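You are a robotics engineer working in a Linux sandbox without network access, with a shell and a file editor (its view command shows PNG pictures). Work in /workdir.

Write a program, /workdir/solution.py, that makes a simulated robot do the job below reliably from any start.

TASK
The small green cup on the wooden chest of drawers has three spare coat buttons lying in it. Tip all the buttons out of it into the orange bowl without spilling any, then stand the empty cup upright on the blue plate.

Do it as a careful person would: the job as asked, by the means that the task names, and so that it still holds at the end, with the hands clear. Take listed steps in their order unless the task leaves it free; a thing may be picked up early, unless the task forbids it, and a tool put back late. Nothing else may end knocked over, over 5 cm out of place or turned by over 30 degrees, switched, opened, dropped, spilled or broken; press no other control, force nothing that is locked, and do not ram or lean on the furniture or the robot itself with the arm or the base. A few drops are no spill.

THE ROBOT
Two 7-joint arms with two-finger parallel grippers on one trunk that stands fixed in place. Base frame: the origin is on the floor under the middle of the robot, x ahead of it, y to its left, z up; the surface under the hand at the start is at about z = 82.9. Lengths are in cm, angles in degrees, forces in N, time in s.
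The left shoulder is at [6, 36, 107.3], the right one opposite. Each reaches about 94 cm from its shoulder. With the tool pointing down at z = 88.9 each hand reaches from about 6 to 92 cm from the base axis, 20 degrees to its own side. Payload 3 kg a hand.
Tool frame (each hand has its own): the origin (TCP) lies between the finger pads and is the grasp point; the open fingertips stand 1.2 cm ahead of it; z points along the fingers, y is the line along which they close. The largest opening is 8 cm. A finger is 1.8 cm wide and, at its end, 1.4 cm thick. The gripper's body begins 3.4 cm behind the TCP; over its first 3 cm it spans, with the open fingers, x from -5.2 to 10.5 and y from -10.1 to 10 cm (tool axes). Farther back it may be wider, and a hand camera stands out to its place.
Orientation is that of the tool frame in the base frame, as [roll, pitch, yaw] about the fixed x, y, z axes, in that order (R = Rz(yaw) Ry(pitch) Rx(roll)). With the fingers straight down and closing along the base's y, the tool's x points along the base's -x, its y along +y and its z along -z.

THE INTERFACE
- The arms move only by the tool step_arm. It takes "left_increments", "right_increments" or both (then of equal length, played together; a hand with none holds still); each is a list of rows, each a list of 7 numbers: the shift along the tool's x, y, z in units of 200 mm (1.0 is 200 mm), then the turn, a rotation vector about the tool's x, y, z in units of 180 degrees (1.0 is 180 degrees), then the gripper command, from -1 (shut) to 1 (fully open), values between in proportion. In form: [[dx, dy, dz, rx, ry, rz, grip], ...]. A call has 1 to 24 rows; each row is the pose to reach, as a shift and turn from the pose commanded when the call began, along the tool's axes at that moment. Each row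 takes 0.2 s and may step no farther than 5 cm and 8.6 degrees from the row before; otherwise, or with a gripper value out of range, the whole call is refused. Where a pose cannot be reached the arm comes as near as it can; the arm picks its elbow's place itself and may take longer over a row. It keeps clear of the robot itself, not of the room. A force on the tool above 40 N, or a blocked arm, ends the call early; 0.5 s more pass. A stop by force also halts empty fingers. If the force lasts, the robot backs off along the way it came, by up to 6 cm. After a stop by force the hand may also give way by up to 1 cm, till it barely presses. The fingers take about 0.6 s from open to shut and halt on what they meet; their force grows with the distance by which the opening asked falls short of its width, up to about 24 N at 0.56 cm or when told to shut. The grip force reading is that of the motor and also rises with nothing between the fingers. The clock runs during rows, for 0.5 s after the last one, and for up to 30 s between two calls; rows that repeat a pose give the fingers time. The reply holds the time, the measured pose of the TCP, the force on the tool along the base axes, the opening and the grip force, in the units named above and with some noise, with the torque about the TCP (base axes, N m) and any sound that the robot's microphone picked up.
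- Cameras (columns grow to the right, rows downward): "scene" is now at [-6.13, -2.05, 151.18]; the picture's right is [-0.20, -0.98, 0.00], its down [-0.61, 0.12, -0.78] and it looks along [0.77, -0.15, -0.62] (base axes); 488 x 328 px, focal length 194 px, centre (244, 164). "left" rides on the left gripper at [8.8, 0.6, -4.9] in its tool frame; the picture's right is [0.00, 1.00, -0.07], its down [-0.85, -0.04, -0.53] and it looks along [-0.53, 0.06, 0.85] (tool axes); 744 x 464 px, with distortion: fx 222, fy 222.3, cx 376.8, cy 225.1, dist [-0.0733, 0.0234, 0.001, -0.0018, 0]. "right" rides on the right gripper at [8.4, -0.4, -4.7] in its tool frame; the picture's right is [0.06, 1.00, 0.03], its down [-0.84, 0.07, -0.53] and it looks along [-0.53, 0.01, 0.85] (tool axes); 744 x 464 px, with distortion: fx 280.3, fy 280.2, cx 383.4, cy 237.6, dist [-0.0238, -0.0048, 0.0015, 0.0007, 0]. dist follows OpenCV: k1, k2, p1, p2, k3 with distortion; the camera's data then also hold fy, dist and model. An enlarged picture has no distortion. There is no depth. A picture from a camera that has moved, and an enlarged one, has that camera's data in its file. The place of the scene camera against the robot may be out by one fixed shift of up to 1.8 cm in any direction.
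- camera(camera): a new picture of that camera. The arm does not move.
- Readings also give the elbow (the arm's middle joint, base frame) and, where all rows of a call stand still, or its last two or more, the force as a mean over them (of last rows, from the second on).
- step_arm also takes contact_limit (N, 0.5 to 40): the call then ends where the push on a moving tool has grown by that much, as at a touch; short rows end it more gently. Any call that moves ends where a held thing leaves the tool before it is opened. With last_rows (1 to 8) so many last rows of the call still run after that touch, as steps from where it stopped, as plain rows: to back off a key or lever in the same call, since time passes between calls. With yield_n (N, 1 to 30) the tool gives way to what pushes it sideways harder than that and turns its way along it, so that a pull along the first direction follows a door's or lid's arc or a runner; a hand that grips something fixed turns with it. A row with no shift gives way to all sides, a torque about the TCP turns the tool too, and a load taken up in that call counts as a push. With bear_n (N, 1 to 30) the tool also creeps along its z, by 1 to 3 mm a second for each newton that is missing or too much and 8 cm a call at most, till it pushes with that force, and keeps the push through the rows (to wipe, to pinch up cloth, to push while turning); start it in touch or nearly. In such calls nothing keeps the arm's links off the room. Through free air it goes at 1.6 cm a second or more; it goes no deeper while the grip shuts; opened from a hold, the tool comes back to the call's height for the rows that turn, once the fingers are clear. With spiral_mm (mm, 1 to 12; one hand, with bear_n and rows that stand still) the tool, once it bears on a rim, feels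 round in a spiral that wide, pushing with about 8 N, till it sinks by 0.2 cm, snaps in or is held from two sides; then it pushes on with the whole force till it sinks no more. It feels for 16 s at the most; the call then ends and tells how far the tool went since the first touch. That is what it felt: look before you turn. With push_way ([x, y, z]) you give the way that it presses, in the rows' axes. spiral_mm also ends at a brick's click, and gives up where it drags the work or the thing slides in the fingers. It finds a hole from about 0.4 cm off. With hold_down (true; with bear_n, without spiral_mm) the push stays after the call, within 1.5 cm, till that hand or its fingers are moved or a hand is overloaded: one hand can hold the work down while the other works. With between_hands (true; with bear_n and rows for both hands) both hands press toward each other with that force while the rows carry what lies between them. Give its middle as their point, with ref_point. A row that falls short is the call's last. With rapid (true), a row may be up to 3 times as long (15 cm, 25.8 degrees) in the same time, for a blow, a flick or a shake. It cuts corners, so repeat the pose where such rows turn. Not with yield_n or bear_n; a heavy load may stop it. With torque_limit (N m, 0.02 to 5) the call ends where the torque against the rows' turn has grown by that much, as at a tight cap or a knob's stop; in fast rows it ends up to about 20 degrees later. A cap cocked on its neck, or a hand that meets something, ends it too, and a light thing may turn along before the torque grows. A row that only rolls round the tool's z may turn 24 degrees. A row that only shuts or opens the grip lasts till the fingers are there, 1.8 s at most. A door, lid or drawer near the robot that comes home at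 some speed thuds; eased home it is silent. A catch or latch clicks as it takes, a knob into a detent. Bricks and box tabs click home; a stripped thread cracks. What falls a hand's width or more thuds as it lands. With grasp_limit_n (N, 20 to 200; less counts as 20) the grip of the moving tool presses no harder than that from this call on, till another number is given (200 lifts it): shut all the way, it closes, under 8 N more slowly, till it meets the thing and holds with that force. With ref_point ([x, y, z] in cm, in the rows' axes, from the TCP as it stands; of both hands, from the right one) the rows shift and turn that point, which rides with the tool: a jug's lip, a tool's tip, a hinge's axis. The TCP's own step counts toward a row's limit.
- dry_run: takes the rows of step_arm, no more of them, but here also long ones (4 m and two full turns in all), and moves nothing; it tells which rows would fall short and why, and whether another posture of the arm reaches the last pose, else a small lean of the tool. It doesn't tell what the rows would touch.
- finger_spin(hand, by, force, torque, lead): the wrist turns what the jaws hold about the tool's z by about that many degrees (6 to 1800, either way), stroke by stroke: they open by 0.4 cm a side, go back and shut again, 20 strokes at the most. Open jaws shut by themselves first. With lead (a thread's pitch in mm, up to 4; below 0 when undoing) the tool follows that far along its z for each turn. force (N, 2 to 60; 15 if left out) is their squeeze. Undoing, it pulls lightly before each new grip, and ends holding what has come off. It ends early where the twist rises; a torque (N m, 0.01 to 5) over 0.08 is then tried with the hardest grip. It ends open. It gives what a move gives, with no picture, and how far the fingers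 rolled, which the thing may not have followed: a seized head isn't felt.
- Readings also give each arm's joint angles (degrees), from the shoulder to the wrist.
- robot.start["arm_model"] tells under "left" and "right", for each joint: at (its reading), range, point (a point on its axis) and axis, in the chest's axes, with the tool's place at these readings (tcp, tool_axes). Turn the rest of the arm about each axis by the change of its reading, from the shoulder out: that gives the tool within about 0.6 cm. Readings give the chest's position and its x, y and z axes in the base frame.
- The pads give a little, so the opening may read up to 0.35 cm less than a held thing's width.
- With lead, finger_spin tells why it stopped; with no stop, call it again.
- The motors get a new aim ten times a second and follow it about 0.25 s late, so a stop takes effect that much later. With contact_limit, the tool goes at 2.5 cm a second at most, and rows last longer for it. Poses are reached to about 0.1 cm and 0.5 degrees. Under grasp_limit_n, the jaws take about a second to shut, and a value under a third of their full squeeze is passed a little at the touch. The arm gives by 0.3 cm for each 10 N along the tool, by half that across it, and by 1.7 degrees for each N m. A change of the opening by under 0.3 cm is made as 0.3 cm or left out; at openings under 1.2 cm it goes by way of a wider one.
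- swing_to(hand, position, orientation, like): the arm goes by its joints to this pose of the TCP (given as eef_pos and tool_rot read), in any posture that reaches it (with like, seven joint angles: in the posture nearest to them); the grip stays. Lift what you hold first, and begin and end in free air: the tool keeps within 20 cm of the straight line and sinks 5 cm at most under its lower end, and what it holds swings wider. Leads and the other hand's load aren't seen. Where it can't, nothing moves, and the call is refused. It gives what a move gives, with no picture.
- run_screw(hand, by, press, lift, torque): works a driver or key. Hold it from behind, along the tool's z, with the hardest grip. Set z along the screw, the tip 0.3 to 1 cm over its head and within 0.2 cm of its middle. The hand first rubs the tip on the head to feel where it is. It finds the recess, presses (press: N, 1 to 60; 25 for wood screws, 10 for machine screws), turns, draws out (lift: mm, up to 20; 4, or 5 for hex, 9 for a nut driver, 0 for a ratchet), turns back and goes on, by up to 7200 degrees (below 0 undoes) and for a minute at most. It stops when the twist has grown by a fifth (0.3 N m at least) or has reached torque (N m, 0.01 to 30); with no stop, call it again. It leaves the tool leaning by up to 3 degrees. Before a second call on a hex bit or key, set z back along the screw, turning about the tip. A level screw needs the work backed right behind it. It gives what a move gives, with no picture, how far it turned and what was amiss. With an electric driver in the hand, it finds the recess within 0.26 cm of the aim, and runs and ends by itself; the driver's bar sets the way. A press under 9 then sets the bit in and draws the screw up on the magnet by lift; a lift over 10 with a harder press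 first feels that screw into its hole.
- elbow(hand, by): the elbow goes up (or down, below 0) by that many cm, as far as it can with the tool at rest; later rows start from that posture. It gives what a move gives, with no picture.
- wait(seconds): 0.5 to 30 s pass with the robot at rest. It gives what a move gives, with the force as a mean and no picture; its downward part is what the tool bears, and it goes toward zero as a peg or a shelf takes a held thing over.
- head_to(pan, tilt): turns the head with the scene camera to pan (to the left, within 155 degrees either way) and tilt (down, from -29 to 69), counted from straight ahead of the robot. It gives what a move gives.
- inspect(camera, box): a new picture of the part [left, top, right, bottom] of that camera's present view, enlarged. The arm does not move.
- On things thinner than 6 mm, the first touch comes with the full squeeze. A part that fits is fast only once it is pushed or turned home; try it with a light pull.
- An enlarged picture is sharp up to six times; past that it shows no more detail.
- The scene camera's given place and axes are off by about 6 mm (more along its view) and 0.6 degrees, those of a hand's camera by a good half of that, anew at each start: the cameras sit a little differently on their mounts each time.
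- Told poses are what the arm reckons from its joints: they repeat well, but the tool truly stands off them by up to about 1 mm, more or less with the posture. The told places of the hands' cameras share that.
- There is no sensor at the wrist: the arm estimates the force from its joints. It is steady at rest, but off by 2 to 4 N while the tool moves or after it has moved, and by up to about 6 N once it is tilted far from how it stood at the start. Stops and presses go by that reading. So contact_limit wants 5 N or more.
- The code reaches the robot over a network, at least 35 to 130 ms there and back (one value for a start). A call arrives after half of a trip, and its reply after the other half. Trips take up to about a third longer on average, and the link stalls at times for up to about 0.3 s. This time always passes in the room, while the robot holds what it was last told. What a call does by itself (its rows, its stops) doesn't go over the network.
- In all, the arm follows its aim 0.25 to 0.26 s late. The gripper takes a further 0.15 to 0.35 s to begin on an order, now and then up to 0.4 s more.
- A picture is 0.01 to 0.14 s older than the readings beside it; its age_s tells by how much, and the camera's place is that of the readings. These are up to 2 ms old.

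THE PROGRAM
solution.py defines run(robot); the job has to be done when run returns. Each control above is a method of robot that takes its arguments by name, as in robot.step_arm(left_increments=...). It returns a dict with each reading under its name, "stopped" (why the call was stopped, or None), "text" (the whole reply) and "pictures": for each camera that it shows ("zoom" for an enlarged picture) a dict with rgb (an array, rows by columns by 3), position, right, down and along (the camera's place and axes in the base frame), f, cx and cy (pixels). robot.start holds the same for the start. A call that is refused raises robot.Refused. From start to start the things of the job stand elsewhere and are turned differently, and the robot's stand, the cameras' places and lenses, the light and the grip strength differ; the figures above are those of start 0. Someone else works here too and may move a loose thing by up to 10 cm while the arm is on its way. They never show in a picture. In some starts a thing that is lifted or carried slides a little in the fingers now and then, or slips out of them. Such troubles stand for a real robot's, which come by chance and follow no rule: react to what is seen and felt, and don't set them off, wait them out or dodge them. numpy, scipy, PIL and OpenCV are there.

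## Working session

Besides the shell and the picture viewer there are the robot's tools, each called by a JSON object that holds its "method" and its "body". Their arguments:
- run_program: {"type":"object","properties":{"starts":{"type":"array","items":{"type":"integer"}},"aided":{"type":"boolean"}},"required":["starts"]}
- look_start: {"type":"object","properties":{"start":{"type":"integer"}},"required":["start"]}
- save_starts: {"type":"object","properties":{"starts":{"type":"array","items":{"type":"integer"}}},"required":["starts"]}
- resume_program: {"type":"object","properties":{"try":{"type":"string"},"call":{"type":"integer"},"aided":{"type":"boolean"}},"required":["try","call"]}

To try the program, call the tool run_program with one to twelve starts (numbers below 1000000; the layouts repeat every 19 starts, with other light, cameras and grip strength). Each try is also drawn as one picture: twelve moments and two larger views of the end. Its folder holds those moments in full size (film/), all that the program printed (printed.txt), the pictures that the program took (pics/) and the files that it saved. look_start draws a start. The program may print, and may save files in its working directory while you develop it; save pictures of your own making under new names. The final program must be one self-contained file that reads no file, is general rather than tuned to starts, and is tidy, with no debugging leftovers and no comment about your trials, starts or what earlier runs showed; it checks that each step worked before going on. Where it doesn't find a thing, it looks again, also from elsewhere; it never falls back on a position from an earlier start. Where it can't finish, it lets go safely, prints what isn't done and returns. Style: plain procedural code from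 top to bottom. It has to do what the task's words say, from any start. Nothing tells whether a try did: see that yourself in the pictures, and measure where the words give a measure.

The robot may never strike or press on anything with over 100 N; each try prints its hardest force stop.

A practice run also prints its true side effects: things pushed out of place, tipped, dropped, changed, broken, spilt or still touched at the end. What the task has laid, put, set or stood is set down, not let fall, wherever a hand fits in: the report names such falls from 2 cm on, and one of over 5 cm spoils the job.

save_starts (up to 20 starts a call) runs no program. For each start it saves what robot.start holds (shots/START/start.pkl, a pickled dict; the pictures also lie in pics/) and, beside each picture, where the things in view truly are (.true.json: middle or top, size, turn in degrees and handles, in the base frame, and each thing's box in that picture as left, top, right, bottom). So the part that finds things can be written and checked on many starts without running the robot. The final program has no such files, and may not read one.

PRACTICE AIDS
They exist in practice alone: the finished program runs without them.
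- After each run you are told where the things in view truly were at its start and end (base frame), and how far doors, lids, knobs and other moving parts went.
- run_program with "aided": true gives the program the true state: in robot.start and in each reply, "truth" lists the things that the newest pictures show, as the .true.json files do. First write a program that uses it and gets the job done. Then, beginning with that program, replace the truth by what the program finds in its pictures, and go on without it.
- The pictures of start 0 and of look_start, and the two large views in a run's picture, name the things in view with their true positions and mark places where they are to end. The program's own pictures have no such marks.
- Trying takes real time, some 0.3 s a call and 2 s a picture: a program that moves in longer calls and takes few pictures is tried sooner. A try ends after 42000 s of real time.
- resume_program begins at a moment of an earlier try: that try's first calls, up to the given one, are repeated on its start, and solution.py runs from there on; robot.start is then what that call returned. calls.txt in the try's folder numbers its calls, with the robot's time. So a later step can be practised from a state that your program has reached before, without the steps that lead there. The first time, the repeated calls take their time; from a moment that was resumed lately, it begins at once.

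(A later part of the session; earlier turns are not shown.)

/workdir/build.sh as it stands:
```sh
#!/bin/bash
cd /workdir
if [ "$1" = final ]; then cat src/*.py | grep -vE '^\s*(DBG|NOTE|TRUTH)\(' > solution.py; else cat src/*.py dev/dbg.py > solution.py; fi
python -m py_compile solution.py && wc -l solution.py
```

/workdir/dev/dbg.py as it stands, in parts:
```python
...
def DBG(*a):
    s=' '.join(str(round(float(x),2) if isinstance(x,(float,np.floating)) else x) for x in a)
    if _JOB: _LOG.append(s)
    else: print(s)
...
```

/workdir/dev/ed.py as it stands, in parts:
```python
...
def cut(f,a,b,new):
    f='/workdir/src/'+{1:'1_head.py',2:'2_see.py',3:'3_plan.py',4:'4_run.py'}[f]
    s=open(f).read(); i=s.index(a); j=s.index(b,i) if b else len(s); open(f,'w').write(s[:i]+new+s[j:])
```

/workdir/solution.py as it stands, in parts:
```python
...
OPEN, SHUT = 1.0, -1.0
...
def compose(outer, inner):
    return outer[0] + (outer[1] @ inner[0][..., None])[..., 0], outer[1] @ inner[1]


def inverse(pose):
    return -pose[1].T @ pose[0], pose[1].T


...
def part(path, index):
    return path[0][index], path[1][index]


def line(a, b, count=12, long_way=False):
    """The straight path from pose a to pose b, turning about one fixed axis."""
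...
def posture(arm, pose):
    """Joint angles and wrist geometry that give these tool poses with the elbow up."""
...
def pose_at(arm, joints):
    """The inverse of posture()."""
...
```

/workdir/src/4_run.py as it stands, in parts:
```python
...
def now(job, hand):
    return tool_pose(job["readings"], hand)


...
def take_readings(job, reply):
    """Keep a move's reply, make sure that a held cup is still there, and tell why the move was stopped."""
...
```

```bash
cd /workdir && cat src/3_plan.py
```

```text
# ---------------------------------------------------------------- planning

def cup_balls(scale):
    """Balls round the cup in its own frame; the last seven are the handle."""
    body = [(*(point + z * UP), 0.8) for z in (0.7, 3.25, 5.8) for point in circle(2.4, 10)]
    handle = [(x, 0, 3.7 + z, 0.55) for x, z in zip((4.2, 5.3, 6.1, 6.45, 6.1, 5.3, 4.2),
                                                   (1.65, 1.55, 0.9, 0, -0.9, -1.55, -1.65))]
    return scale * np.array(body + handle)


def hold_for(job, hand, yaw, lean):
    """The pads on either side of the cup's axis, as deep as palm and camera allow; yaw counts from the handle."""
    radius, height = job["scale"] * np.array(ROUGH_SIZE["cup"])
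    slant, rotation, balls = np.radians(np.abs(lean)), leaning(yaw, lean), job[hand]["balls"]
    depth = np.minimum(3.0, (3.55 - radius * np.sin(slant)) / np.cos(slant))
    lowest = (rotation[..., 2, :] @ (balls[:, :3] - 0.5 * UP).T - balls[:, 3]).min(axis=-1)
    return np.maximum(height - depth, 1.0 - lowest)[..., None] * UP - 0.5 * rotation[..., 2], rotation


def handle_cost(job, hand, holds):
    """The cost of the hand's coming close to the cup's handle in these holds."""
    balls, handle = job[hand]["balls"], cup_balls(job["scale"])[-7:]
    middles = holds[0][:, None] + balls[:, :3] @ holds[1].transpose(0, 2, 1)
    gaps = norm(middles[:, :, None] - handle[:, :3], axis=-1) - balls[:, 3:] - handle[:, 3]
    return shortfall(gaps.min(axis=(1, 2)), 0.7, 1.5)


def distance_to_things(job, points, columns):
    """Distance to the mapped things, the wall, the dishes and more columns (foot, radius, from, to)."""
    room = job["room"]
    local = np.moveaxis((points - room["origin"]) @ room["axes"], -1, 0)
    distance = ndimage.map_coordinates(room["distance"], local, order=1, mode="nearest")
    distance = np.minimum(distance, 78.5 - local[0])
    columns = columns + [(job["bowl"], 7.1, -9, 6.1), (job["plate"], 9.6, -9, 2.2)]
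    if "lamp" in job:
        columns += [(job["lamp"], 7, 0, 40), (job["lamp"], 17, 38, 70)]
    for foot, radius, low, high in columns:
        aside = np.hypot(points[..., 0] - foot[0], points[..., 1] - foot[1]) - radius
        beyond = abs(local[2] - (low + high) / 2) - (high - low) / 2
        outside = np.hypot(np.maximum(aside, 0), np.maximum(beyond, 0))
        distance = np.minimum(distance, outside + np.minimum(np.maximum(aside, beyond), 0))
    return distance


def distance_to_edge(job, points):
    """How far points lie within the top's front and side edges."""
    local = np.moveaxis((points - job["room"]["origin"]) @ job["room"]["axes"], -1, 0)
    return ndimage.map_coordinates(job["room"]["inland"], local[:2], order=1, mode="nearest")


def shortfall(value, least, ample):
    """0 where a margin is ample, rising to 4 at the least that will do, and 100 or more below that."""
    lack = np.maximum(ample - value, 0) / (ample - least)
    return np.where(lack > 1, 100 * lack, 4 * lack ** 2)


def strain(job, hand, poses, hold=None, standing_cup=False):
    """How awkward tool poses are for the arm and how near to things; 100 or more where they won't do."""
    arm = job[hand]
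    stance = posture(arm, poses)
    joints = stance["joints"]
    play = np.minimum(joints - arm["range"][:, 0], arm["range"][:, 1] - joints).min(axis=-1)
    cost = shortfall(stance["slack"], 1.0, 2.5) + shortfall(play, 6, 22) + shortfall(joints[..., 5], 12, 28)
    able = cost < 100
    balls = arm["balls"]
    if hold is not None:
        cup = cup_balls(job["scale"])
        balls = np.r_[balls, np.c_[(cup[:, :3] - hold[0]) @ hold[1], cup[:, 3]]]
    back, aside, thick = np.array([(0, 0, 6.8), (0, 8, 6.8), (8, 8.5, 6), (16, 5, 6.5), (25, 0, 8)]).T
    wrist, fore, bulge = (stance[k][able][:, None] for k in ("wrist", "fore", "bulge"))
    middles = np.concatenate([poses[0][able][:, None] + balls[:, :3] @ poses[1][able].transpose(0, 2, 1),
                              wrist - back[:, None] * fore + aside[:, None] * bulge], axis=1)
    radii = np.r_[balls[:, 3], thick]
    columns = [(rest_pose(job, OTHER[hand])[0] - [8, 0, 0], 17, 32, 75)]
    if standing_cup:
        rim = job["cup"][2] - job["top"] + 6.5
        columns += [(job["cup"], 3.2, -9, rim), (job["cup"] + 5.3 * heading(job["handle"]), 1.7, -9, rim)]
    gaps = np.minimum(distance_to_things(job, middles, columns) - radii,
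                      2.5 * (middles[..., 2] - job["top"] - radii))
    cost[able] += shortfall(gaps.min(axis=1), 0.6, 2.5)
    if hold is not None:
        cost += 0.04 * np.maximum(13 - distance_to_edge(job, poses[0]), 0) ** 2
    return np.where(able, cost, 1000 + cost)


def access_cost(job, hand, grasps):
    """The strain at and just above a standing cup, and a little more if something hangs over the arm."""
    low, hover, high = (strain(job, hand, raised(grasps, by)) for by in (0, HOVER + 1, 18))
    return np.maximum(low, hover) + 1.5 * ((high > 100) & (high < 1000))


def rest_pose(job, hand):
    """Out of the other arm's way and off the wall, with the camera on the dishes."""
    place, room = np.array([46.0, -40.0 * INWARD[hand], job["top"] + 40]), job["room"]
    place -= max(dot(place - room["origin"], room["axes"][:, 0]) - 56, 0) * room["axes"][:, 0]
    return place, leaning(yaw_of((job["bowl"] + job["plate"]) / 2 - place), 15.0)


def joint_travel(job, hand, poses, origin):
    return abs(posture(job[hand], poses)["joints"] - posture(job[hand], origin)["joints"]).sum(axis=-1)


def ways_across(job, hand, a, b):
    """(cost, path) for a swing by the joints, and for straight and bent lines that turn either way."""
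    arm, hump = job[hand], np.sin(np.linspace(0, np.pi, 40))[:, None] * job["room"]["axes"][:, 0]
    yield 0.0, pose_at(arm, np.linspace(posture(arm, a)["joints"], posture(arm, b)["joints"], 40))
    for long_way, bend in zip(*combinations((0, 1), (0, -8, 8, -16))):
        places, rotations = line(a, b, 40, long_way)
        yield 1.5 * long_way + 0.04 * abs(bend), (places + bend * hump, rotations)


def find_route(job, hand, start, goal, hold=None):
    """(cost, paths) to a level, across and on to the goal. A held cup stays low and, where it can, upright."""
    best, (low, high) = (np.inf, None), sorted([start[0][2], goal[0][2]])
    levels = np.unique(np.maximum(job["top"] + np.array([0, 11, 14, 17, 21, 26, 33, 40]), low))
    for floor, ceiling in [(z, max(z, high)) for z in levels] + [(z, z) for z in levels[levels < high - 5]]:
        detour = 1.0 * (ceiling < high) + 0.01 * max(ceiling - high, 0)
        if hold is not None:
            detour += np.polyval([0.03, 0.2, 0], max(ceiling - high, 0))
        if detour >= best[0]:
            continue
        a, b = (raised(end, np.clip(end[0][2], floor, ceiling) - end[0][2]) for end in (start, goal))
        extras, crossings = zip(*ways_across(job, hand, a, b))
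        routes = [[line(start, a), crossing, line(b, goal)] for crossing in crossings]
        poses = tuple(np.array([np.concatenate([leg[k] for leg in route]) for route in routes]) for k in (0, 1))
        costs = strain(job, hand, poses, hold, standing_cup=hold is None)
        easing = (np.diff(costs, prepend=np.inf) <= 1e-6) & ((costs < 100) | (norm(poses[0] - start[0], axis=-1) < 5))
        costs[:, :-1][np.minimum.accumulate(easing[:, :-1], axis=1)] = 0    # a tight place may be left
        costs = costs.max(axis=1) + extras + detour
        if hold is not None:
            tilts = tilt_of(poses, hold)
            costs += shortfall(np.maximum(tilts[:, 0], tilts[:, -1]) - tilts.max(axis=1), -25, 0)
        if costs.min() < best[0]:
            best = (costs.min(), routes[costs.argmin()])
    return best


def choose(job, hand, start, goals, costs, hold=None):
    """Of the cheapest goals, the best one with its route: (cost, index, paths)."""
    best = (np.inf, None, None)
    costs = costs + 0.004 * joint_travel(job, hand, goals, start)
    for index in np.argsort(costs)[:8]:
        if costs[index] > min(best[0] - 0.7, 100):
            break
        cost, paths = find_route(job, hand, start, part(goals, index), hold)
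        if cost + costs[index] < min(best[0], 100):
            best = (cost + costs[index], index, paths)
    return best


def viewpoints(job, hand, target, height, hold):
    """Tool poses that look down on the target, and their costs. A held cup hides half of the picture."""
    arm, best_pitch = job[hand], -32 if hold is None else -6
    yaw, lean, back = combinations(YAWS, best_pitch + np.array([0, -10, 10]), np.arange(0, 31, 2.5))
    rotations = leaning(yaw, lean)
    offsets = height * UP + back[:, None] * unit((arm["shoulder"] - target) * FLAT)
    poses = target + offsets - rotations @ arm["lens"][0], rotations
    pitch = np.degrees(np.arctan2(dot(-offsets, rotations[..., 0]), dot(-offsets, rotations[..., 2])))
    return poses, 0.3 * back + 0.02 * (pitch - best_pitch) ** 2 + strain(job, hand, poses, hold)


def tilt_of(poses, hold):
    return np.degrees(np.arccos(np.clip(poses[1][..., 2, :] @ hold[1][2], -1, 1)))


def pour_options(job, hand, hold, final_tilt):
    """(costs, paths) that turn the cup from upright to final_tilt with its lip low over the bowl."""
    radius, height = job["scale"] * np.array(ROUGH_SIZE["cup"])
    mouth, axis = (height * UP - hold[0]) @ hold[1], hold[1][2]
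    homeward = unit((job[hand]["shoulder"] - job["bowl"]) * FLAT)

    def over_bowl(rotations, offset, early_offset):
        """The buttons fly on a little, so the lip stays 2 cm short of the bowl's middle."""
        up = rotations @ axis
        tilt = np.degrees(np.arccos(np.clip(up[..., 2:], -1, 1)))
        beyond = radius * unit(up[..., 2:] * up - UP) + 2 * unit(up * FLAT)
        aim = (rotations @ mouth + np.minimum(tilt / 80, 1) * beyond) * FLAT
        return job["bowl"] - aim + offset + np.clip((100 - tilt) / 60, 0, 1) * early_offset

    short, yaw, roll, rise = combinations((0, 1, 2, 3), np.arange(0, 360, 7.5), (-12, 0, 12), (7, 7.7, 8.4, 9.3, 10.5))
    ends = leaning(yaw, POUR_LEAN - final_tilt) @ turned(roll)
    offsets = np.outer(short, homeward) + np.outer(ROUGH_SIZE["bowl"][1] + rise, UP)
    extra = short ** 2 + 1.5 * (rise - 7) + 0.03 * abs(roll)
    costs = extra + strain(job, hand, (over_bowl(ends, offsets, 0), ends), hold)
    best_of_yaw = costs.reshape(-1, 15).argmin(axis=1) + np.arange(0, len(costs), 15)
    likely = [row[np.argsort(costs[row])[:14]] for row in best_of_yaw.reshape(4, -1)]
    end, first_yaw, pull, lift = combinations(np.ravel(likely), YAWS, (0, 7), (0, 2))
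    early_offsets = np.outer(pull, homeward) + np.outer(lift, UP)
    firsts = leaning(first_yaw, POUR_LEAN)
    turns = Rotation.from_matrix(ends[end] @ firsts.transpose(0, 2, 1)).as_rotvec()
    extra = extra[end] + 0.05 * pull + 0.3 * lift + 0.5 * norm(turns, axis=1)
    chosen = np.arange(len(end))
    for shares, keep in (([0.45], 700), ([0, 0.3, 0.6, 0.8], 160), (np.linspace(0, 1, 25), 40)):
        steps = turns[chosen, None] * np.array(shares)[:, None]
        rotations = Rotation.from_rotvec(steps.reshape(-1, 3)).as_matrix().reshape(len(chosen), -1, 3, 3)
        rotations = rotations @ firsts[chosen, None]
        paths = over_bowl(rotations, offsets[end[chosen], None], early_offsets[chosen, None]), rotations
        costs = extra[chosen] + strain(job, hand, paths, hold).max(axis=1)
        order = np.argsort(costs)[:keep]
        chosen = chosen[order]
    return costs[order], part(paths, order)


def choose_pour(job, hand, hold, start, final_tilt):
    """(cost, path of the tipping, paths to where it begins)."""
    costs, paths = pour_options(job, hand, hold, final_tilt)
    cost, index, route = choose(job, hand, start, part(paths, np.s_[:, 0]), costs, hold)
    return cost, None if index is None else part(paths, index), route


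def plate_stands(job):
    """Poses of the cup in the plate's well, and their costs."""
    shifts = np.r_[[np.zeros(3)], circle(1.0, 6)]
    index, yaw = combinations(np.arange(len(shifts)), YAWS)
    return (job["plate"] + shifts[index] + PLATE_FLOOR * UP, turned(yaw)), 1.5 * norm(shifts[index], axis=1)


def free_stands(job, taker=None, leans=LEANS, next_pose=None):
    """Poses of the cup on free spots of the top, and what it costs the taker to go on from each."""
    spots = job["room"]["spots"]
    spots = spots[distance_to_things(job, spots, []) > 6]
    index, yaw = combinations(np.arange(len(spots)), YAWS)
    stands = spots[index], turned(yaw)
    crowding = shortfall(distance_to_things(job, stands[0] + 6 * heading(yaw) + 2 * UP, []), 2, 4)
    if taker is None:
        return stands, crowding
    options = []
    for lean in leans:
        grasps = compose(stands, hold_for(job, taker, 0.0, np.array(lean)))
        costs = strain(job, taker, grasps) + 0.006 * joint_travel(job, taker, grasps, next_pose)
        handle = handle_cost(job, taker, hold_for(job, taker, YAWS, np.full(len(YAWS), lean)))
        options += [np.roll(costs.reshape(len(spots), -1), -k, axis=1).ravel() + handle[k]
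                    for k in range(len(YAWS))]
    return stands, crowding + np.min(options, axis=0)


def choose_stand(job, hand, hold, start, stands, costs):
    """Where to set the held cup down: (cost, the cup's pose there, paths to just above it)."""
    usable = np.argsort(costs)[:1500]
    stands, costs = part(stands, usable), costs[usable]
    goals = compose(stands, hold)
    costs = costs + access_cost(job, hand, goals) + 0.02 * norm(goals[0] - start[0], axis=1)
    cost, index, paths = choose(job, hand, start, raised(goals, 4), costs, hold)
    return cost, None if index is None else part(stands, index), paths


def handover_stands(job):
    """Free spots, with the cost of doing the rest of the job from each with the better hand."""
    stands, costs = free_stands(job)
    options = [costs + 1000]
    for hand in INWARD:
        for lean in (0, 20, POUR_LEAN) if job["poured"] else (POUR_LEAN,):
            hold = hold_for(job, hand, 0.0, np.array(lean))
            cost, pose = plate_cost(job, hand, hold)
            if not job["poured"]:
                pours, paths = pour_options(job, hand, hold, TILTS[0])
                cost, pose = pours[0] + min(cost, 2 * EXTRA_PICK), part(paths, (0, 0))
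            if cost < 100:
                options.append(cost + free_stands(job, hand, (lean,), pose)[1])
    return stands, np.min(options, axis=0) + EXTRA_PICK * (1 + job["handovers"])


def plate_cost(job, hand, hold):
    """The least strain with which this hold stands the cup on the plate, and the tool's pose then."""
    stands, costs = plate_stands(job)
    poses = compose(stands, hold)
    costs = costs + access_cost(job, hand, poses)
    return costs.min(), part(poses, costs.argmin())


def plan_pick(job):
    """How to take the cup: (hand, hold, whether that grasp serves for the next step of the job)."""
    yaw, lean = combinations(np.arange(0, 360, 7.5), LEANS)
    handover = handover_stands(job)
    best = (100, None)
    for hand in INWARD:
        holds = hold_for(job, hand, yaw, lean)
        grasps = compose((job["cup"], turned(job["handle"])), holds)
        costs = handle_cost(job, hand, holds) + 1.5 * access_cost(job, hand, grasps)
        order = np.argsort(costs + 0.001 * joint_travel(job, hand, grasps, rest_pose(job, hand)))
        sectors = np.c_[lean, yaw // np.where(lean == POUR_LEAN, 45, 180)]
        for i in order[np.sort(np.unique(sectors[order], axis=0, return_index=True)[1])]:
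            hold, start, plans = part(holds, i), raised(part(grasps, i), LIFT), [best]
            if costs[i] > best[0] - 1.5:
                break
            if find_route(job, hand, rest_pose(job, hand), raised(part(grasps, i), HOVER))[0] >= 100:
                continue
            if job["poured"]:
                cost = choose_stand(job, hand, hold, start, *plate_stands(job))[0]
                plans.append((costs[i] + cost, (hand, hold, True)))
            elif lean[i] == POUR_LEAN:
                cost = choose_pour(job, hand, hold, start, TILTS[0])[0]
                cost += min(plate_cost(job, hand, hold)[0], 2 * EXTRA_PICK)
                plans.append((costs[i] + cost, (hand, hold, True)))
            if costs[i] + handover[1].min() < min(plan[0] for plan in plans) - 1.5:
                cost = choose_stand(job, hand, hold, start, *handover)[0]
                plans.append((costs[i] + cost, (hand, hold, False)))
            best = min(plans, key=lambda plan: plan[0])
    if best[1] is None:
        raise RuntimeError("no clear way to take the cup and go on with it")
    DBG("plan", best[1][0], "yaw", yaw_of(best[1][1][1][:, 1]) - 90, "lean", np.degrees(np.arcsin(-best[1][1][1][2, 0])), "direct", best[1][2], "cost", best[0])
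    return best[1]
```

```bash
cd /workdir && cat src/4_run.py; cat dev/dbg.py dev/fake.py dev/ed.py
```

```text
# ---------------------------------------------------------------- moving

def now(job, hand):
    return tool_pose(job["readings"], hand)


def hold_of(job, hand):
    return job["hold"] if job["holder"] == hand else None


def take_readings(job, reply):
    """Keep a move's reply, make sure that a held cup is still there, and tell why the move was stopped."""
    job["readings"], hand = reply, job["holder"]
    NOTE(job)
    if hand and abs(reply[hand + "_width"] - 2 * job["scale"] * ROUGH_SIZE["cup"][0]) > 0.8:
        job["holder"] = None
        raise RuntimeError("the cup is not between the fingers")
    return reply["stopped"]


def glide(job, hand, goal, step, **options):
    """A short straight move in rows of that many cm; returns why it was stopped, or None."""
    place, rotation = now(job, hand)
    count = int(np.clip(norm(goal[0] - place) / step, 3, 23)) + 1
    places, rotations = part(line((place, rotation), goal, count + 1), np.s_[1:])
    rows = np.c_[(places - place) @ rotation / 20, Rotation.from_matrix(rotation.T @ rotations).as_rotvec() / np.pi,
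                 np.full(count, SHUT if job["holder"] == hand else OPEN)]
    return take_readings(job, job["robot"].step_arm(**{hand + "_increments": rows.tolist()}, **options))


def set_fingers(job, hand, holder):
    job["holder"] = holder
    glide(job, hand, now(job, hand), 1.0)


def swing(job, hand, joints):
    """Go to a posture by the joints; returns what kept the arm from it, or None."""
    place, rotation = pose_at(job[hand], joints)
    angles = Rotation.from_matrix(rotation).as_euler("xyz", degrees=True)
    stopped = take_readings(job, job["robot"].swing_to(hand=hand, position=place.tolist(),
                                                       orientation=angles.tolist(), like=joints.tolist()))
    return stopped or ("the arm fell short of its aim" if norm(now(job, hand)[0] - place) > 1.5 else None)


def one_swing_will_do(arm, joints):
    """Whether turning all joints evenly from the first posture to the last keeps the hand on the path."""
    chord = joints[-1] - joints[0]
    shares = np.clip((joints - joints[0]) @ chord / max(chord @ chord, 1e-9), 0, 1)
    path, swung = pose_at(arm, joints), pose_at(arm, joints[0] + shares[:, None] * chord)
    errors = norm(swung[0] - path[0], axis=1) + 7 * norm(swung[1] - path[1], axis=(1, 2))
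    return errors.max() < 1.0 and abs(chord).max() < 100


def follow(job, hand, paths):
    """Follow the paths in as few swings as will do; if the arm is stopped, it goes back the way it came."""
    joints = np.concatenate([posture(job[hand], path)["joints"] for path in paths])
    while len(joints) > 1:
        count = next(n for n in range(len(joints), 1, -1) if n == 2 or one_swing_will_do(job[hand], joints[:n]))
        hindrance = swing(job, hand, joints[count - 1])
        if hindrance:
            job["knocks"] += 1
            swing(job, hand, joints[0])
            raise RuntimeError(hindrance)
        joints = joints[count - 1:]


def go_to(job, hand, goal):
    cost, paths = find_route(job, hand, now(job, hand), goal, hold_of(job, hand))
    if cost >= 100:
        raise RuntimeError("there is no clear way for the arm")
    follow(job, hand, paths)


def park(job, hand):
    if norm(now(job, hand)[0] - rest_pose(job, hand)[0]) > 4:
        go_to(job, hand, rest_pose(job, hand))


def look_from_above(job, hand, name, height):
    park(job, OTHER[hand])
    hold = hold_of(job, hand)
    paths = choose(job, hand, now(job, hand), *viewpoints(job, hand, job[name], height, hold), hold)[2]
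    if paths is not None:
        follow(job, hand, paths)
    return take(job, hand)


# ---------------------------------------------------------------- looking the job over

def stands_on_plate(job):
    return norm((job["cup"] - job["plate"])[:2]) < 3.0


def find_things(job):
    """Rough places of cup, bowl and plate; while one is missing, the head and hands look from elsewhere."""
    for pan in (None, 0, -35, 35):
        if pan is not None:
            take_readings(job, job["robot"].head_to(pan=pan, tilt=40))
            for hand, side in INWARD.items():
                place = spin(UP, pan / 3, np.array([42.0, -24.0 * side, 0.0])) + (job["top"] + 44) * UP
                follow(job, hand, [line(now(job, hand), (place, leaning(pan, 0.0)), 2)])
        pictures = [take(job, camera) for camera in ("left", "right", "scene")]
        found = {name: locate(pictures, name, np.array([70.0, 0.0, job["top"]]), 90) for name in ROUGH_SIZE}
        missing = [name for name, place in found.items() if place is None]
        if not missing:
            job.update(found)
            job["cup"][2] += PLATE_FLOOR * stands_on_plate(job)
            return pictures
        DBG("MISSING", missing)
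    raise RuntimeError("not found: " + ", ".join(missing))


def cup_views(job, pictures, tolerance, least_share):
    """The pictures that show an upright cup near its known place, each with the cup's outline."""
    sightings = [(picture, *find_cup(picture, job["cup"], 13)) for picture in pictures]
    DBG("  cup sightings", [(round(m, 2), round(norm(f - job["cup"]), 2)) for _, m, f, _ in sightings])
    return [(picture, slopes) for picture, share, foot, slopes in sightings
            if share > least_share and norm(foot - job["cup"]) < tolerance]


def measure_cup(job, views):
    """Refine the cup's place and handle with more views, and with them the height of the top."""
    if not views:
        raise RuntimeError("no upright cup shows where it was seen before")
    job["cup views"] += views
    foot, job["scale"] = fit_cup(job["cup views"], job["cup"])
    job["top"] += foot[2] - job["cup"][2]
    job["bowl"][2] = job["plate"][2] = job["top"]
    job["cup"], job["handle"] = foot, find_handle([picture for picture, _ in job["cup views"]], foot)


def count_arrivals(job, picture):
    close_up = enlarge(job, picture, job["bowl"] + UP, 6)
    job["buttons"] = max(job["buttons"], count_buttons(close_up, job["bowl"]))
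    DBG("  buttons", count_buttons(close_up, job["bowl"]))


def survey(job):
    """Find the three things, look at each from above and map the top."""
    job["views"], job["cup views"] = [], []
    *pictures, scene = find_things(job)
    measure_cup(job, cup_views(job, pictures, 4.0, 0.4))
    map_room(job, pictures)
    for name in ("plate", "bowl", "cup"):
        picture = look_from_above(job, "left" if job[name][1] > 0 else "right", name, 42)
        if name == "cup":
            measure_cup(job, cup_views(job, [enlarge(job, picture, job["cup"] + 3 * UP, 10)], 2.5, 0.6))
        else:
            share, place = find_dish(picture, name, job[name], 14)
            if share < 0.5 or norm(place - job[name]) > 4.0:
                raise RuntimeError(f"the {name} is no longer where it was")
            job[name] = place
            job["cup views"] += cup_views(job, [picture], 3.0, 0.5)
        if name == "bowl" and job["poured"]:
            count_arrivals(job, picture)
        map_room(job, [picture])
    job["scene error"] = np.median([sight(scene, name, job[name], 6)[1] - job[name] for name in ROUGH_SIZE], axis=0)
    TRUTH(job, "survey")


def seems_moved(job, hand, name):
    """Look past the working arm: does wood show where the dish should be, or the dish elsewhere?"""
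    radius, height = ROUGH_SIZE[name]
    for camera, foot in ((OTHER[hand], job[name]), ("scene", job[name] + job["scene error"])):
        picture = take(job, camera)
        bare = shows(picture, picture["red"] > 0.2, foot + circle(radius - 2) + height * UP).mean()
        share, place = find_dish(picture, name, foot, 14)
        DBG("  recheck", name, camera, bare, share, norm(place - foot))
        if bare > 0.13 or (share > 0.65 and norm(place - foot) > 3):
            return True
    return False


def find_again(job, hand, name):
    """Find a dish anew while the cup is in the hand; True if it has indeed been moved."""
    pictures = [look_from_above(job, hand, name, 34), take(job, OTHER[hand]), take(job, "scene")]
    before, place = job[name], locate(pictures, name, job[name], 15)
    if place is None:
        raise RuntimeError(f"the {name} is not in view")
    job[name] = place
    DBG("FOUND AGAIN", name, place - before)
    return norm(place - before) > 1.5


def update_hold(job, hand):
    """Look at the cup in the fingers and correct the hold; False if the cup no longer sits as it was taken."""
    cup = compose(now(job, hand), inverse(job["first hold"]))
    share, shift = held_cup_shift(take(job, hand), cup, job["held rings"], np.array([0.25, 0.25, 1.0]))
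    job["hold"] = raised(job["first hold"], max(-shift[2], 0))
    DBG("  slide", shift)
    TRUTH(job, "held")
    return shift[2] > -0.7 and share > 0.55 * job["held share"]


def check_hold(job, hand):
    if not update_hold(job, hand):
        raise RuntimeError("the cup has slid in the fingers")


# ---------------------------------------------------------------- handling the cup

def pick_up(job, hand, hold):
    park(job, OTHER[hand])
    go_to(job, hand, raised(compose((job["cup"], turned(job["handle"])), hold), HOVER))
    measure_cup(job, cup_views(job, [take(job, hand)], 2.0, 0.4))
    map_room(job, [])
    TRUTH(job, "hover")
    cup = job["cup"], turned(job["handle"])
    grasp = compose(cup, hold)
    glide(job, hand, raised(grasp, 4.8), 1.0)
    glide(job, hand, grasp, 0.35, contact_limit=8)
    if norm(now(job, hand)[0] - grasp[0]) > 0.8:
        raise RuntimeError("the hand touched something on its way down to the cup")
    job["hold"] = job["first hold"] = hold
    set_fingers(job, hand, holder=hand)
    rings = cup_rings(job["scale"])
    job["held share"], shift = held_cup_shift(take(job, hand), compose(now(job, hand), inverse(hold)), rings, 0.4)
    job["held rings"] = rings + shift
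    glide(job, hand, raised(now(job, hand), LIFT), 0.5)
    check_hold(job, hand)


def bring_over_bowl(job, hand, final_tilt):
    """Carry the cup to where the tipping begins; returns the path of the tipping."""
    unsure = True
    for _ in range(4):
        _, path, route = choose_pour(job, hand, job["hold"], now(job, hand), final_tilt)
        if route is None:
            break
        DBG("  pour cost", _)
        follow(job, hand, route)
        check_hold(job, hand)
        if not (unsure and seems_moved(job, hand, "bowl")):
            return path
        unsure = find_again(job, hand, "bowl")
    return None


def pour(job, hand):
    """Tip the cup step by step and count what has arrived; if a button is missing, tip it farther."""
    for final_tilt in TILTS:
        path = bring_over_bowl(job, hand, final_tilt)
        if path is None:
            break
        tilts = tilt_of(path, job["hold"])
        follow(job, hand, [part(path, tilts < 97)])
        for step in np.flatnonzero(tilts >= 97):
            follow(job, hand, [part(path, [step - 1, step])])
            DBG("  tilt", tilt_of(now(job, hand), job["hold"]), job["readings"]["text"].count("thud"))
        take_readings(job, job["robot"].wait(seconds=1.0))
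        job["poured"] = True
        follow(job, hand, [part(part(path, tilts > 45), np.s_[::-1])])
        count_arrivals(job, look_from_above(job, hand, "bowl", 25))
        if job["buttons"] >= BUTTONS:
            break


def bring_to_stand(job, hand, stands, costs):
    _, stand, route = choose_stand(job, hand, job["hold"], now(job, hand), stands, costs)
    if route is not None:
        DBG("  stand cost", _, stand[0])
        follow(job, hand, route)
    return route is not None


def bring_over_plate(job, hand):
    unsure = True
    for _ in range(4):
        if not bring_to_stand(job, hand, *plate_stands(job)):
            break
        if not (unsure and seems_moved(job, hand, "plate")):
            return True
        unsure = find_again(job, hand, "plate")
    return False


def height_of_cup(job, hand):
    return compose(now(job, hand), inverse(job["hold"]))[0][2] - job["top"]


def set_down(job, hand):
    """Lower the cup until it is felt to stand, then open the fingers."""
    update_hold(job, hand)
    landing = raised(now(job, hand), -height_of_cup(job, hand))
    if height_of_cup(job, hand) > 2.5:
        glide(job, hand, raised(landing, 2.2), 0.5, contact_limit=10)
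    touched = glide(job, hand, raised(landing, -1.8), 0.2, contact_limit=6)
    DBG("  touch", bool(touched), height_of_cup(job, hand))
    if not touched:
        raise RuntimeError("the cup found no support")
    job["cup"], axes = compose(now(job, hand), inverse(job["hold"]))
    job["handle"] = yaw_of(axes[:, 0])
    set_fingers(job, hand, holder=None)


def handle_cup(job):
    """Take the cup once and do as much of the job as that grasp allows."""
    hand, hold, direct = plan_pick(job)
    pick_up(job, hand, hold)
    if direct and not job["poured"]:
        pour(job, hand)
    if not (direct and job["poured"] and bring_over_plate(job, hand)):
        if not bring_to_stand(job, hand, *handover_stands(job)):
            raise RuntimeError("there is no spot from which to go on with the cup")
        job["handovers"] += 1
    set_down(job, hand)


def put_back(job, hand):
    """Stand the held cup where it was taken from, or else on a free spot."""
    if norm(compose(now(job, hand), inverse(job["hold"]))[0] - job["cup"]) > LIFT + 1:
        if not bring_to_stand(job, hand, (job["cup"][None], turned(job["handle"])[None]), np.zeros(1)):
            bring_to_stand(job, hand, *free_stands(job))
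    set_down(job, hand)


def withdraw(job):
    """Put the cup down if it is still held, and draw both hands back."""
    if job["holder"]:
        put_back(job, job["holder"])
    for hand in INWARD:
        if job["readings"][hand + "_width"] < 7:
            set_fingers(job, hand, holder=None)
        if job["room"]:
            depth = job["cup"][2] + ROUGH_SIZE["cup"][1] + 5 - now(job, hand)[0][2]
            if depth > 1:
                glide(job, hand, raised(now(job, hand), depth), 1.2)
            park(job, hand)


def attempt(step, job):
    try:
        step(job)
    except (RuntimeError, job["robot"].Refused) as trouble:
        print("Trouble:", trouble)
        return False
    return True


def report(job, placed):
    if not job["poured"]:
        print("Not done: the buttons have not been tipped into the bowl.")
    elif job["buttons"] < BUTTONS:
        print(f"Not sure: the cup was tipped out, but only {job['buttons']} of {BUTTONS} buttons show in the bowl.")
    else:
        print(f"Done: all {BUTTONS} buttons lie in the bowl.")
    print("Done: the cup stands upright on the plate." if placed else "Not done: standing the cup on the plate.")


def run(robot):
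    job = {"robot": robot, "readings": robot.start, "top": ROUGH_TOP, "room": None,
           "holder": None, "poured": False, "buttons": 0, "handovers": 0, "knocks": 0}
    job.update({hand: read_arm(robot.start, hand) for hand in INWARD})
    job["white"] = {camera: white_of(picture) for camera, picture in robot.start["pictures"].items()}
    for rounds_left in range(ROUNDS, -1, -1):
        surveyed = attempt(survey, job)
        placed = surveyed and job["poured"] and stands_on_plate(job)
        if surveyed and rounds_left and not placed:
            attempt(handle_cup, job)
        withdrawn = attempt(withdraw, job) or (job["knocks"] < 2 and attempt(withdraw, job))
        if placed or not withdrawn or job["knocks"] >= 2:
            break
    report(job, placed)




import time as _t, pickle as _p
np.set_printoptions(precision=2,suppress=True,linewidth=200,legacy='1.25')
_LOG=[]; _PICS=[]; _T={}; _JOB={}
def DBG(*a):
    s=' '.join(str(round(float(x),2) if isinstance(x,(float,np.floating)) else x) for x in a)
    if _JOB: _LOG.append(s)
    else: print(s)
def NOTE(job):
    hand=__import__('sys')._getframe(2).f_locals.get('hand','right')
    r=job['readings']; t=r['text']; heard=[l for l in t.splitlines() if 'heard' in l]
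    q=np.array(r[hand+'_joint angles']); m=posture(job[hand],now(job,hand))['joints']
    DBG('      t',r['time'],hand[0],np.array(r[hand+'_eef_pos']),'w',r[hand+'_width'],r[hand+'_grasp_force'],'F',np.array(r[hand+'_wrist_force']),'q',q.round().astype(int),'dq',abs(q-m).max().round(),r['stopped'] or '',*heard)
def TRUTH(job,what):
    if not _T: DBG('  est',what,*[job[k] for k in ROUGH_SIZE],job['handle'],job['scale']); return
    c=_T['cup']
    if what=='held':
        foot,ax=compose(now(job,job['holder']),inverse(job['hold']))
        DBG('  err held',foot+ax@[1.95,0,3.25]-c['centre'],'hold',job['hold'][0],'lean',np.degrees(np.arctan2(-job['hold'][1][2,0],-job['hold'][1][2,2]))); return
    cup=np.array([*(np.array(c['centre'])-1.95*heading(np.array(c['yaw'])))[:2],c['foot_top_z'][0]])
    DBG('  err',what,'cup',job['cup']-cup,(job['handle']-c['yaw']+180)%360-180,job['scale'],'bowl',(job['bowl']-_T['muesli bowl']['centre'])[:2],'plate',(job['plate']-_T['side plate']['centre'])[:2])
class _Robot:
    def __init__(s,r): s.r=r
    def __getattr__(s,k):
        v=getattr(s.r,k)
        if k not in('camera','inspect'): return v
        def f(**kw):
            import sys
            r=v(**kw); fr=sys._getframe(1); names=[]
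            while fr and len(names)<5: names.append(fr.f_code.co_name); fr=fr.f_back
            job=sys._getframe(1).f_locals.get('job')
            for t in r.get('truth') or []: _T[t['name']]=t
            p=dict(list(r['pictures'].values())[0]); p['rgb']=cv2.imencode('.png',p['rgb'])[1]
            _PICS.append(dict(kind=k,camera=kw['camera'],stack=names,pic=p,truth=r.get('truth'),readings={a:b for a,b in job['readings'].items() if a not in('pictures','truth','arm_model')},job=__import__('copy').deepcopy({a:b for a,b in job.items() if a in('cup','bowl','plate','top','handle','scale','hold','holder','poured','scene error')})))
            DBG('      pic',len(_PICS)-1,k,kw['camera'],[n for n in names[1:] if n[0]!='<'][:2])
            return r
        return f
if 'run' in globals():
    _run=run; _print=print
    def print(*a):
        _print(*a)
        if _JOB: DBG(*a)
    def run(robot):
        _JOB['on']=1
        try: _run(_Robot(robot))
        finally:
            open('log.txt','w').write('\n'.join(_LOG)+'\n'); _p.dump(dict(start=robot.start,pics=_PICS),open('pics.pkl','wb'))

_pick=pick_up
def pick_up(job,hand,hold):
    _pick(job,hand,hold)
    rng=np.random.default_rng(int(abs(job['cup'][0])*1000)); job['handovers']=0
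    if abs(np.degrees(np.arcsin(-hold[1][2,0]))-POUR_LEAN)>1 and not job['poured']: return
    for name in ('bowl','plate'):
        for _ in range(200):
            p=job[name]+rng.uniform(3,10)*heading(np.array(rng.uniform(0,360))); r=ROUGH_SIZE[name][0]
            far=dict(job,**{name:job[name]+500*FLAT})
            if distance_to_edge(job,p[None])[0]>r and distance_to_things(far,p[None],[(job['cup'],6,-9,7)])[0]>r+1 and norm(p[:2])<norm(job[name][:2])+3:
                print('FAKE',name,p-job[name]); job[name]=p; break
def sub(f,a,b):
    f='/workdir/src/'+{1:'1_head.py',2:'2_see.py',3:'3_plan.py',4:'4_run.py'}[f] if isinstance(f,int) else f
    s=open(f).read(); assert s.count(a)==1,(f,a,s.count(a)); open(f,'w').write(s.replace(a,b))
def cut(f,a,b,new):
    f='/workdir/src/'+{1:'1_head.py',2:'2_see.py',3:'3_plan.py',4:'4_run.py'}[f]
    s=open(f).read(); i=s.index(a); j=s.index(b,i) if b else len(s); open(f,'w').write(s[:i]+new+s[j:])
```

```bash
cd /workdir && cat > /tmp/e.py <<'EOF'
import sys; sys.path.insert(0,'dev')
from ed import *
cut(4,'def glide(job','def set_fingers','''def step_along(job, hand, path, **options):
    """Move the tool through a path, one row for each pose; returns why it was stopped, or None."""
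    shifts, turns = compose(inverse(now(job, hand)), path)
    grip = np.full(len(shifts), SHUT if job["holder"] == hand else OPEN)
    rows = np.c_[shifts / 20, Rotation.from_matrix(turns).as_rotvec() / np.pi, grip]
    return take_readings(job, job["robot"].step_arm(**{hand + "_increments": rows.tolist()}, **options))


def glide(job, hand, goal, step, **options):
    """A short straight move in rows of that many cm."""
    count = int(np.clip(norm(goal[0] - now(job, hand)[0]) / step, 3, 23)) + 2
    return step_along(job, hand, part(line(now(job, hand), goal, count), np.s_[1:]), **options)


''')
cut(4,'def swing(job','def one_swing_will_do','''def creep(job, hand, joints):
    """Feel along the way of a swing that the robot's own planner won't make."""
    start = posture(job[hand], now(job, hand))["joints"]
    steps = np.linspace(start, joints, int(abs(joints - start).sum() / 2.8) + 2)[1:]
    for first in range(0, len(steps), 24):
        stopped = step_along(job, hand, pose_at(job[hand], steps[first:first + 24]), contact_limit=15)
        if stopped:
            return stopped
    return None


def swing(job, hand, joints):
    """Go to a posture by the joints; returns what kept the arm from it, or None."""
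    place, rotation = pose_at(job[hand], joints)
    angles = Rotation.from_matrix(rotation).as_euler("xyz", degrees=True)
    try:
        stopped = take_readings(job, job["robot"].swing_to(hand=hand, position=place.tolist(),
                                                           orientation=angles.tolist(), like=joints.tolist()))
    except job["robot"].Refused:
        DBG("REFUSED")
        stopped = creep(job, hand, joints)
    return stopped or ("the arm fell short of its aim" if norm(now(job, hand)[0] - place) > 1.5 else None)


''')
EOF
python /tmp/e.py && ./build.sh && cat dev/fake.py >> solution.py && cat dev/summ.py
```

```text
1244 solution.py
import sys,glob,re
for pre in sys.argv[1:]:
  for f in sorted(glob.glob(f'/workdir/runs/{pre}*/log.txt')):
    L=open(f).read().splitlines(); out=[]
    for i,l in enumerate(L):
        s=l.strip()
        if s.startswith('plan'): w=s.split(); out.append(f'\n    {w[1][0].upper()} y{w[3]} l{w[5]} c{w[-1]}')
        elif s.startswith('err hover'): out.append('hov'+re.sub(r'\s+',' ',s[s.index('['):s.index(']')+1]))
        elif s.startswith('slide'): out.append('s'+s[:-1].split()[-1])
        elif s.startswith('tilt') and s.endswith(' 1'): out.append('thud'+s.split()[1][:3])
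        elif s.startswith('touch'): out.append('touch'+s.split()[-1]+('' if 'True' in s else 'NO'))
        elif s.startswith('recheck'):
            w=s.split()
            if float(w[3])>0.03 or float(w[5])>2.5: out.append(s)
        elif s.startswith(('Trouble','MISSING','FOUND','buttons','Not','FAKE')): out.append('<'+s+'>')
        elif 'stopped' in s and not L[i+1].strip().startswith('touch'): out.append('<<'+s[s.index('stopped'):][:80]+'>>')
        elif 'heard' in s and not L[i+1].strip().startswith('tilt'): out.append('<<'+s[s.index('heard'):][:80]+'>>')
    dq=max(float(m) for m in re.findall(r'dq ([\d.]+)','\n'.join(L)))
    print(f.split('/')[-2],'dq',dq,*out)
```

{"method": "run_program", "body": {"starts": [0,11,12,14,303], "aided": true}}

```text
start 0: the program ran to its end; ended at 261 s after 177 calls; force stops 0; side effects: none; picture: runs/019_start0/film.png
truly, at the start (base frame, cm): cup middle [75.7, 4.4, 86.2], turned -82.0 degrees; muesli bowl middle [88.8, -9.0, 86.0], turned -175.0 degrees; side plate middle [65.9, -26.2, 84.0], turned -33.0 degrees; hall table lamp middle [85.2, -55.0, 115.4], turned -149.0 degrees; hand cream bottle middle [70.3, 21.8, 88.2], turned 121.0 degrees; earphone case middle [66.1, 30.7, 84.0], turned 153.0 degrees
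truly, at the end (base frame, cm): cup middle [66.3, -23.8, 86.7], turned 115.0 degrees; muesli bowl middle [88.8, -9.0, 86.0], turned -175.0 degrees; side plate middle [65.9, -26.2, 84.0], turned -33.0 degrees; hall table lamp middle [85.2, -55.0, 115.4], turned -149.0 degrees
truly, parts that move: top left pine drawer slides from 0 (shut) to 314 (open) mm: 0 at the start, 0 to 0 on the way, 0 at the end; top right pine drawer slides from 0 (shut) to 314 (open) mm: 0 at the start, 0 to 0 on the way, 0 at the end
FAKE bowl [-5.56 -3.23  0.  ]
FAKE plate [2.51 4.27 0.  ]
Trouble: the cup is not between the fingers
FAKE bowl [2.64 1.49 0.  ]
FAKE plate [-0.07  5.33  0.  ]
Done: all 3 buttons lie in the bowl.
Done: the cup stands upright on the plate.

start 11: the program ran to its end; ended at 140 s after 100 calls; force stops 0; side effects: none; picture: runs/019_start11/film.png
truly, at the start (base frame, cm): cup middle [69.0, 14.8, 85.4], turned 79.0 degrees; muesli bowl middle [92.7, -3.9, 85.2], turned -40.0 degrees; coat button middle [68.6, 13.0, 84.0], turned 59.0 degrees; side plate middle [70.6, -30.3, 83.3], turned -45.0 degrees; hand cream bottle middle [71.3, 25.0, 87.4], turned -133.0 degrees
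truly, at the end (base frame, cm): cup middle [71.4, -29.5, 85.9], turned 46.0 degrees; muesli bowl middle [92.7, -3.9, 85.2], turned -40.0 degrees; side plate middle [70.6, -30.3, 83.3], turned -45.0 degrees
truly, parts that move: top left pine drawer slides from 0 (shut) to 314 (open) mm: 0 at the start, 0 to 0 on the way, 0 at the end; top right pine drawer slides from 0 (shut) to 314 (open) mm: 0 at the start, 0 to 0 on the way, 0 at the end
FAKE bowl [-6.35  2.99  0.  ]
FAKE plate [4.28 4.45 0.  ]
Done: all 3 buttons lie in the bowl.
Done: the cup stands upright on the plate.

start 12: the program ran to its end; ended at 192 s after 130 calls; force stops 0; side effects: none; picture: runs/019_start12/film.png
truly, at the start (base frame, cm): cup middle [75.9, 4.2, 85.3], turned 106.0 degrees; muesli bowl middle [91.6, -17.2, 85.1], turned 174.0 degrees; coat button middle [76.5, 2.4, 83.9], turned 86.0 degrees; side plate middle [61.8, -24.7, 83.1], turned 81.0 degrees; hand cream bottle middle [75.6, 18.8, 87.2], turned 120.0 degrees; hall table lamp middle [74.4, -64.4, 114.6], turned -164.0 degrees; earphone case middle [68.1, 29.1, 83.0], turned 110.0 degrees
truly, at the end (base frame, cm): cup middle [61.5, -25.2, 85.8], turned -169.0 degrees; muesli bowl middle [91.6, -17.2, 85.1], turned 174.0 degrees; side plate middle [61.8, -24.7, 83.1], turned 81.0 degrees; hall table lamp middle [74.4, -64.4, 114.6], turned -164.0 degrees
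truly, parts that move: top left pine drawer slides from 0 (shut) to 314 (open) mm: 0 at the start, 0 to 0 on the way, 0 at the end; top right pine drawer slides from 0 (shut) to 314 (open) mm: 0 at the start, 0 to 0 on the way, 0 at the end
FAKE bowl [-1.23 -5.56  0.  ]
FAKE plate [3.36 7.3  0.  ]
Done: all 3 buttons lie in the bowl.
Done: the cup stands upright on the plate.

start 14: the program ran to its end; ended at 135 s after 95 calls; force stops 0; side effects: none; picture: runs/019_start14/film.png
truly, at the start (base frame, cm): cup middle [68.4, 16.4, 85.0], turned 80.0 degrees; muesli bowl middle [87.6, -5.5, 84.8], turned -130.0 degrees; coat button middle [68.0, 14.6, 83.6], turned 60.0 degrees; side plate middle [70.1, -22.6, 82.8], turned -162.0 degrees
truly, at the end (base frame, cm): cup middle [70.4, -21.5, 85.5], turned 107.0 degrees; muesli bowl middle [87.6, -5.5, 84.8], turned -130.0 degrees; coat button middle [89.2, -4.3, 82.6], turned -96.0 degrees; coat button middle [86.5, -7.1, 82.6], turned -64.0 degrees; coat button middle [88.9, -7.6, 82.6], turned -124.0 degrees; side plate middle [70.1, -22.6, 82.8], turned -162.0 degrees
truly, parts that move: top left pine drawer slides from 0 (shut) to 314 (open) mm: 39.1 at the start, 39.1 to 39.1 on the way, 39.1 at the end; top right pine drawer slides from 0 (shut) to 314 (open) mm: 0 at the start, 0 to 0 on the way, 0 at the end
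FAKE bowl [ 0.99 -3.32  0.  ]
FAKE plate [2.87 3.72 0.  ]
Done: all 3 buttons lie in the bowl.
Done: the cup stands upright on the plate.

start 303: the program ran to its end; ended at 213 s after 145 calls; force stops 0; side effects: none; picture: runs/019_start303/film.png
truly, at the start (base frame, cm): cup middle [75.0, 19.6, 86.0], turned 103.0 degrees; muesli bowl middle [84.2, 3.1, 85.8], turned -160.0 degrees; coat button middle [75.4, 17.8, 84.6], turned 83.0 degrees; side plate middle [77.4, -22.8, 83.9], turned 107.0 degrees; hand cream bottle middle [66.2, 30.0, 87.9], turned 161.0 degrees; earphone case middle [60.8, 36.2, 84.8], turned 180.0 degrees; hall table lamp middle [79.0, -51.7, 115.3], turned -158.0 degrees; cordless phone middle [93.6, 27.2, 96.3], turned -93.0 degrees
truly, at the end (base frame, cm): cup middle [77.5, -22.4, 86.5], turned 58.0 degrees; muesli bowl middle [84.2, 3.1, 85.8], turned -160.0 degrees; coat button middle [85.9, 5.6, 83.9], turned -106.0 degrees; coat button middle [86.0, 3.2, 83.6], turned 179.0 degrees; coat button middle [83.3, 2.7, 83.6], turned 74.0 degrees; side plate middle [77.4, -22.8, 83.9], turned 107.0 degrees; hall table lamp middle [79.0, -51.7, 115.3], turned -158.0 degrees; earphone case middle [60.8, 36.2, 84.8], turned 180.0 degrees; hand cream bottle middle [66.2, 30.0, 87.9], turned 161.0 degrees
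truly, parts that move: top left pine drawer slides from 0 (shut) to 314 (open) mm: 0 at the start, 0 to 0 on the way, 0 at the end; top right pine drawer slides from 0 (shut) to 314 (open) mm: 41 at the start, 41 to 41 on the way, 41 at the end
FAKE bowl [-2.9  -5.13  0.  ]
FAKE plate [-8.44 -1.07  0.  ]
Done: all 3 buttons lie in the bowl.
Done: the cup stands upright on the plate.
```

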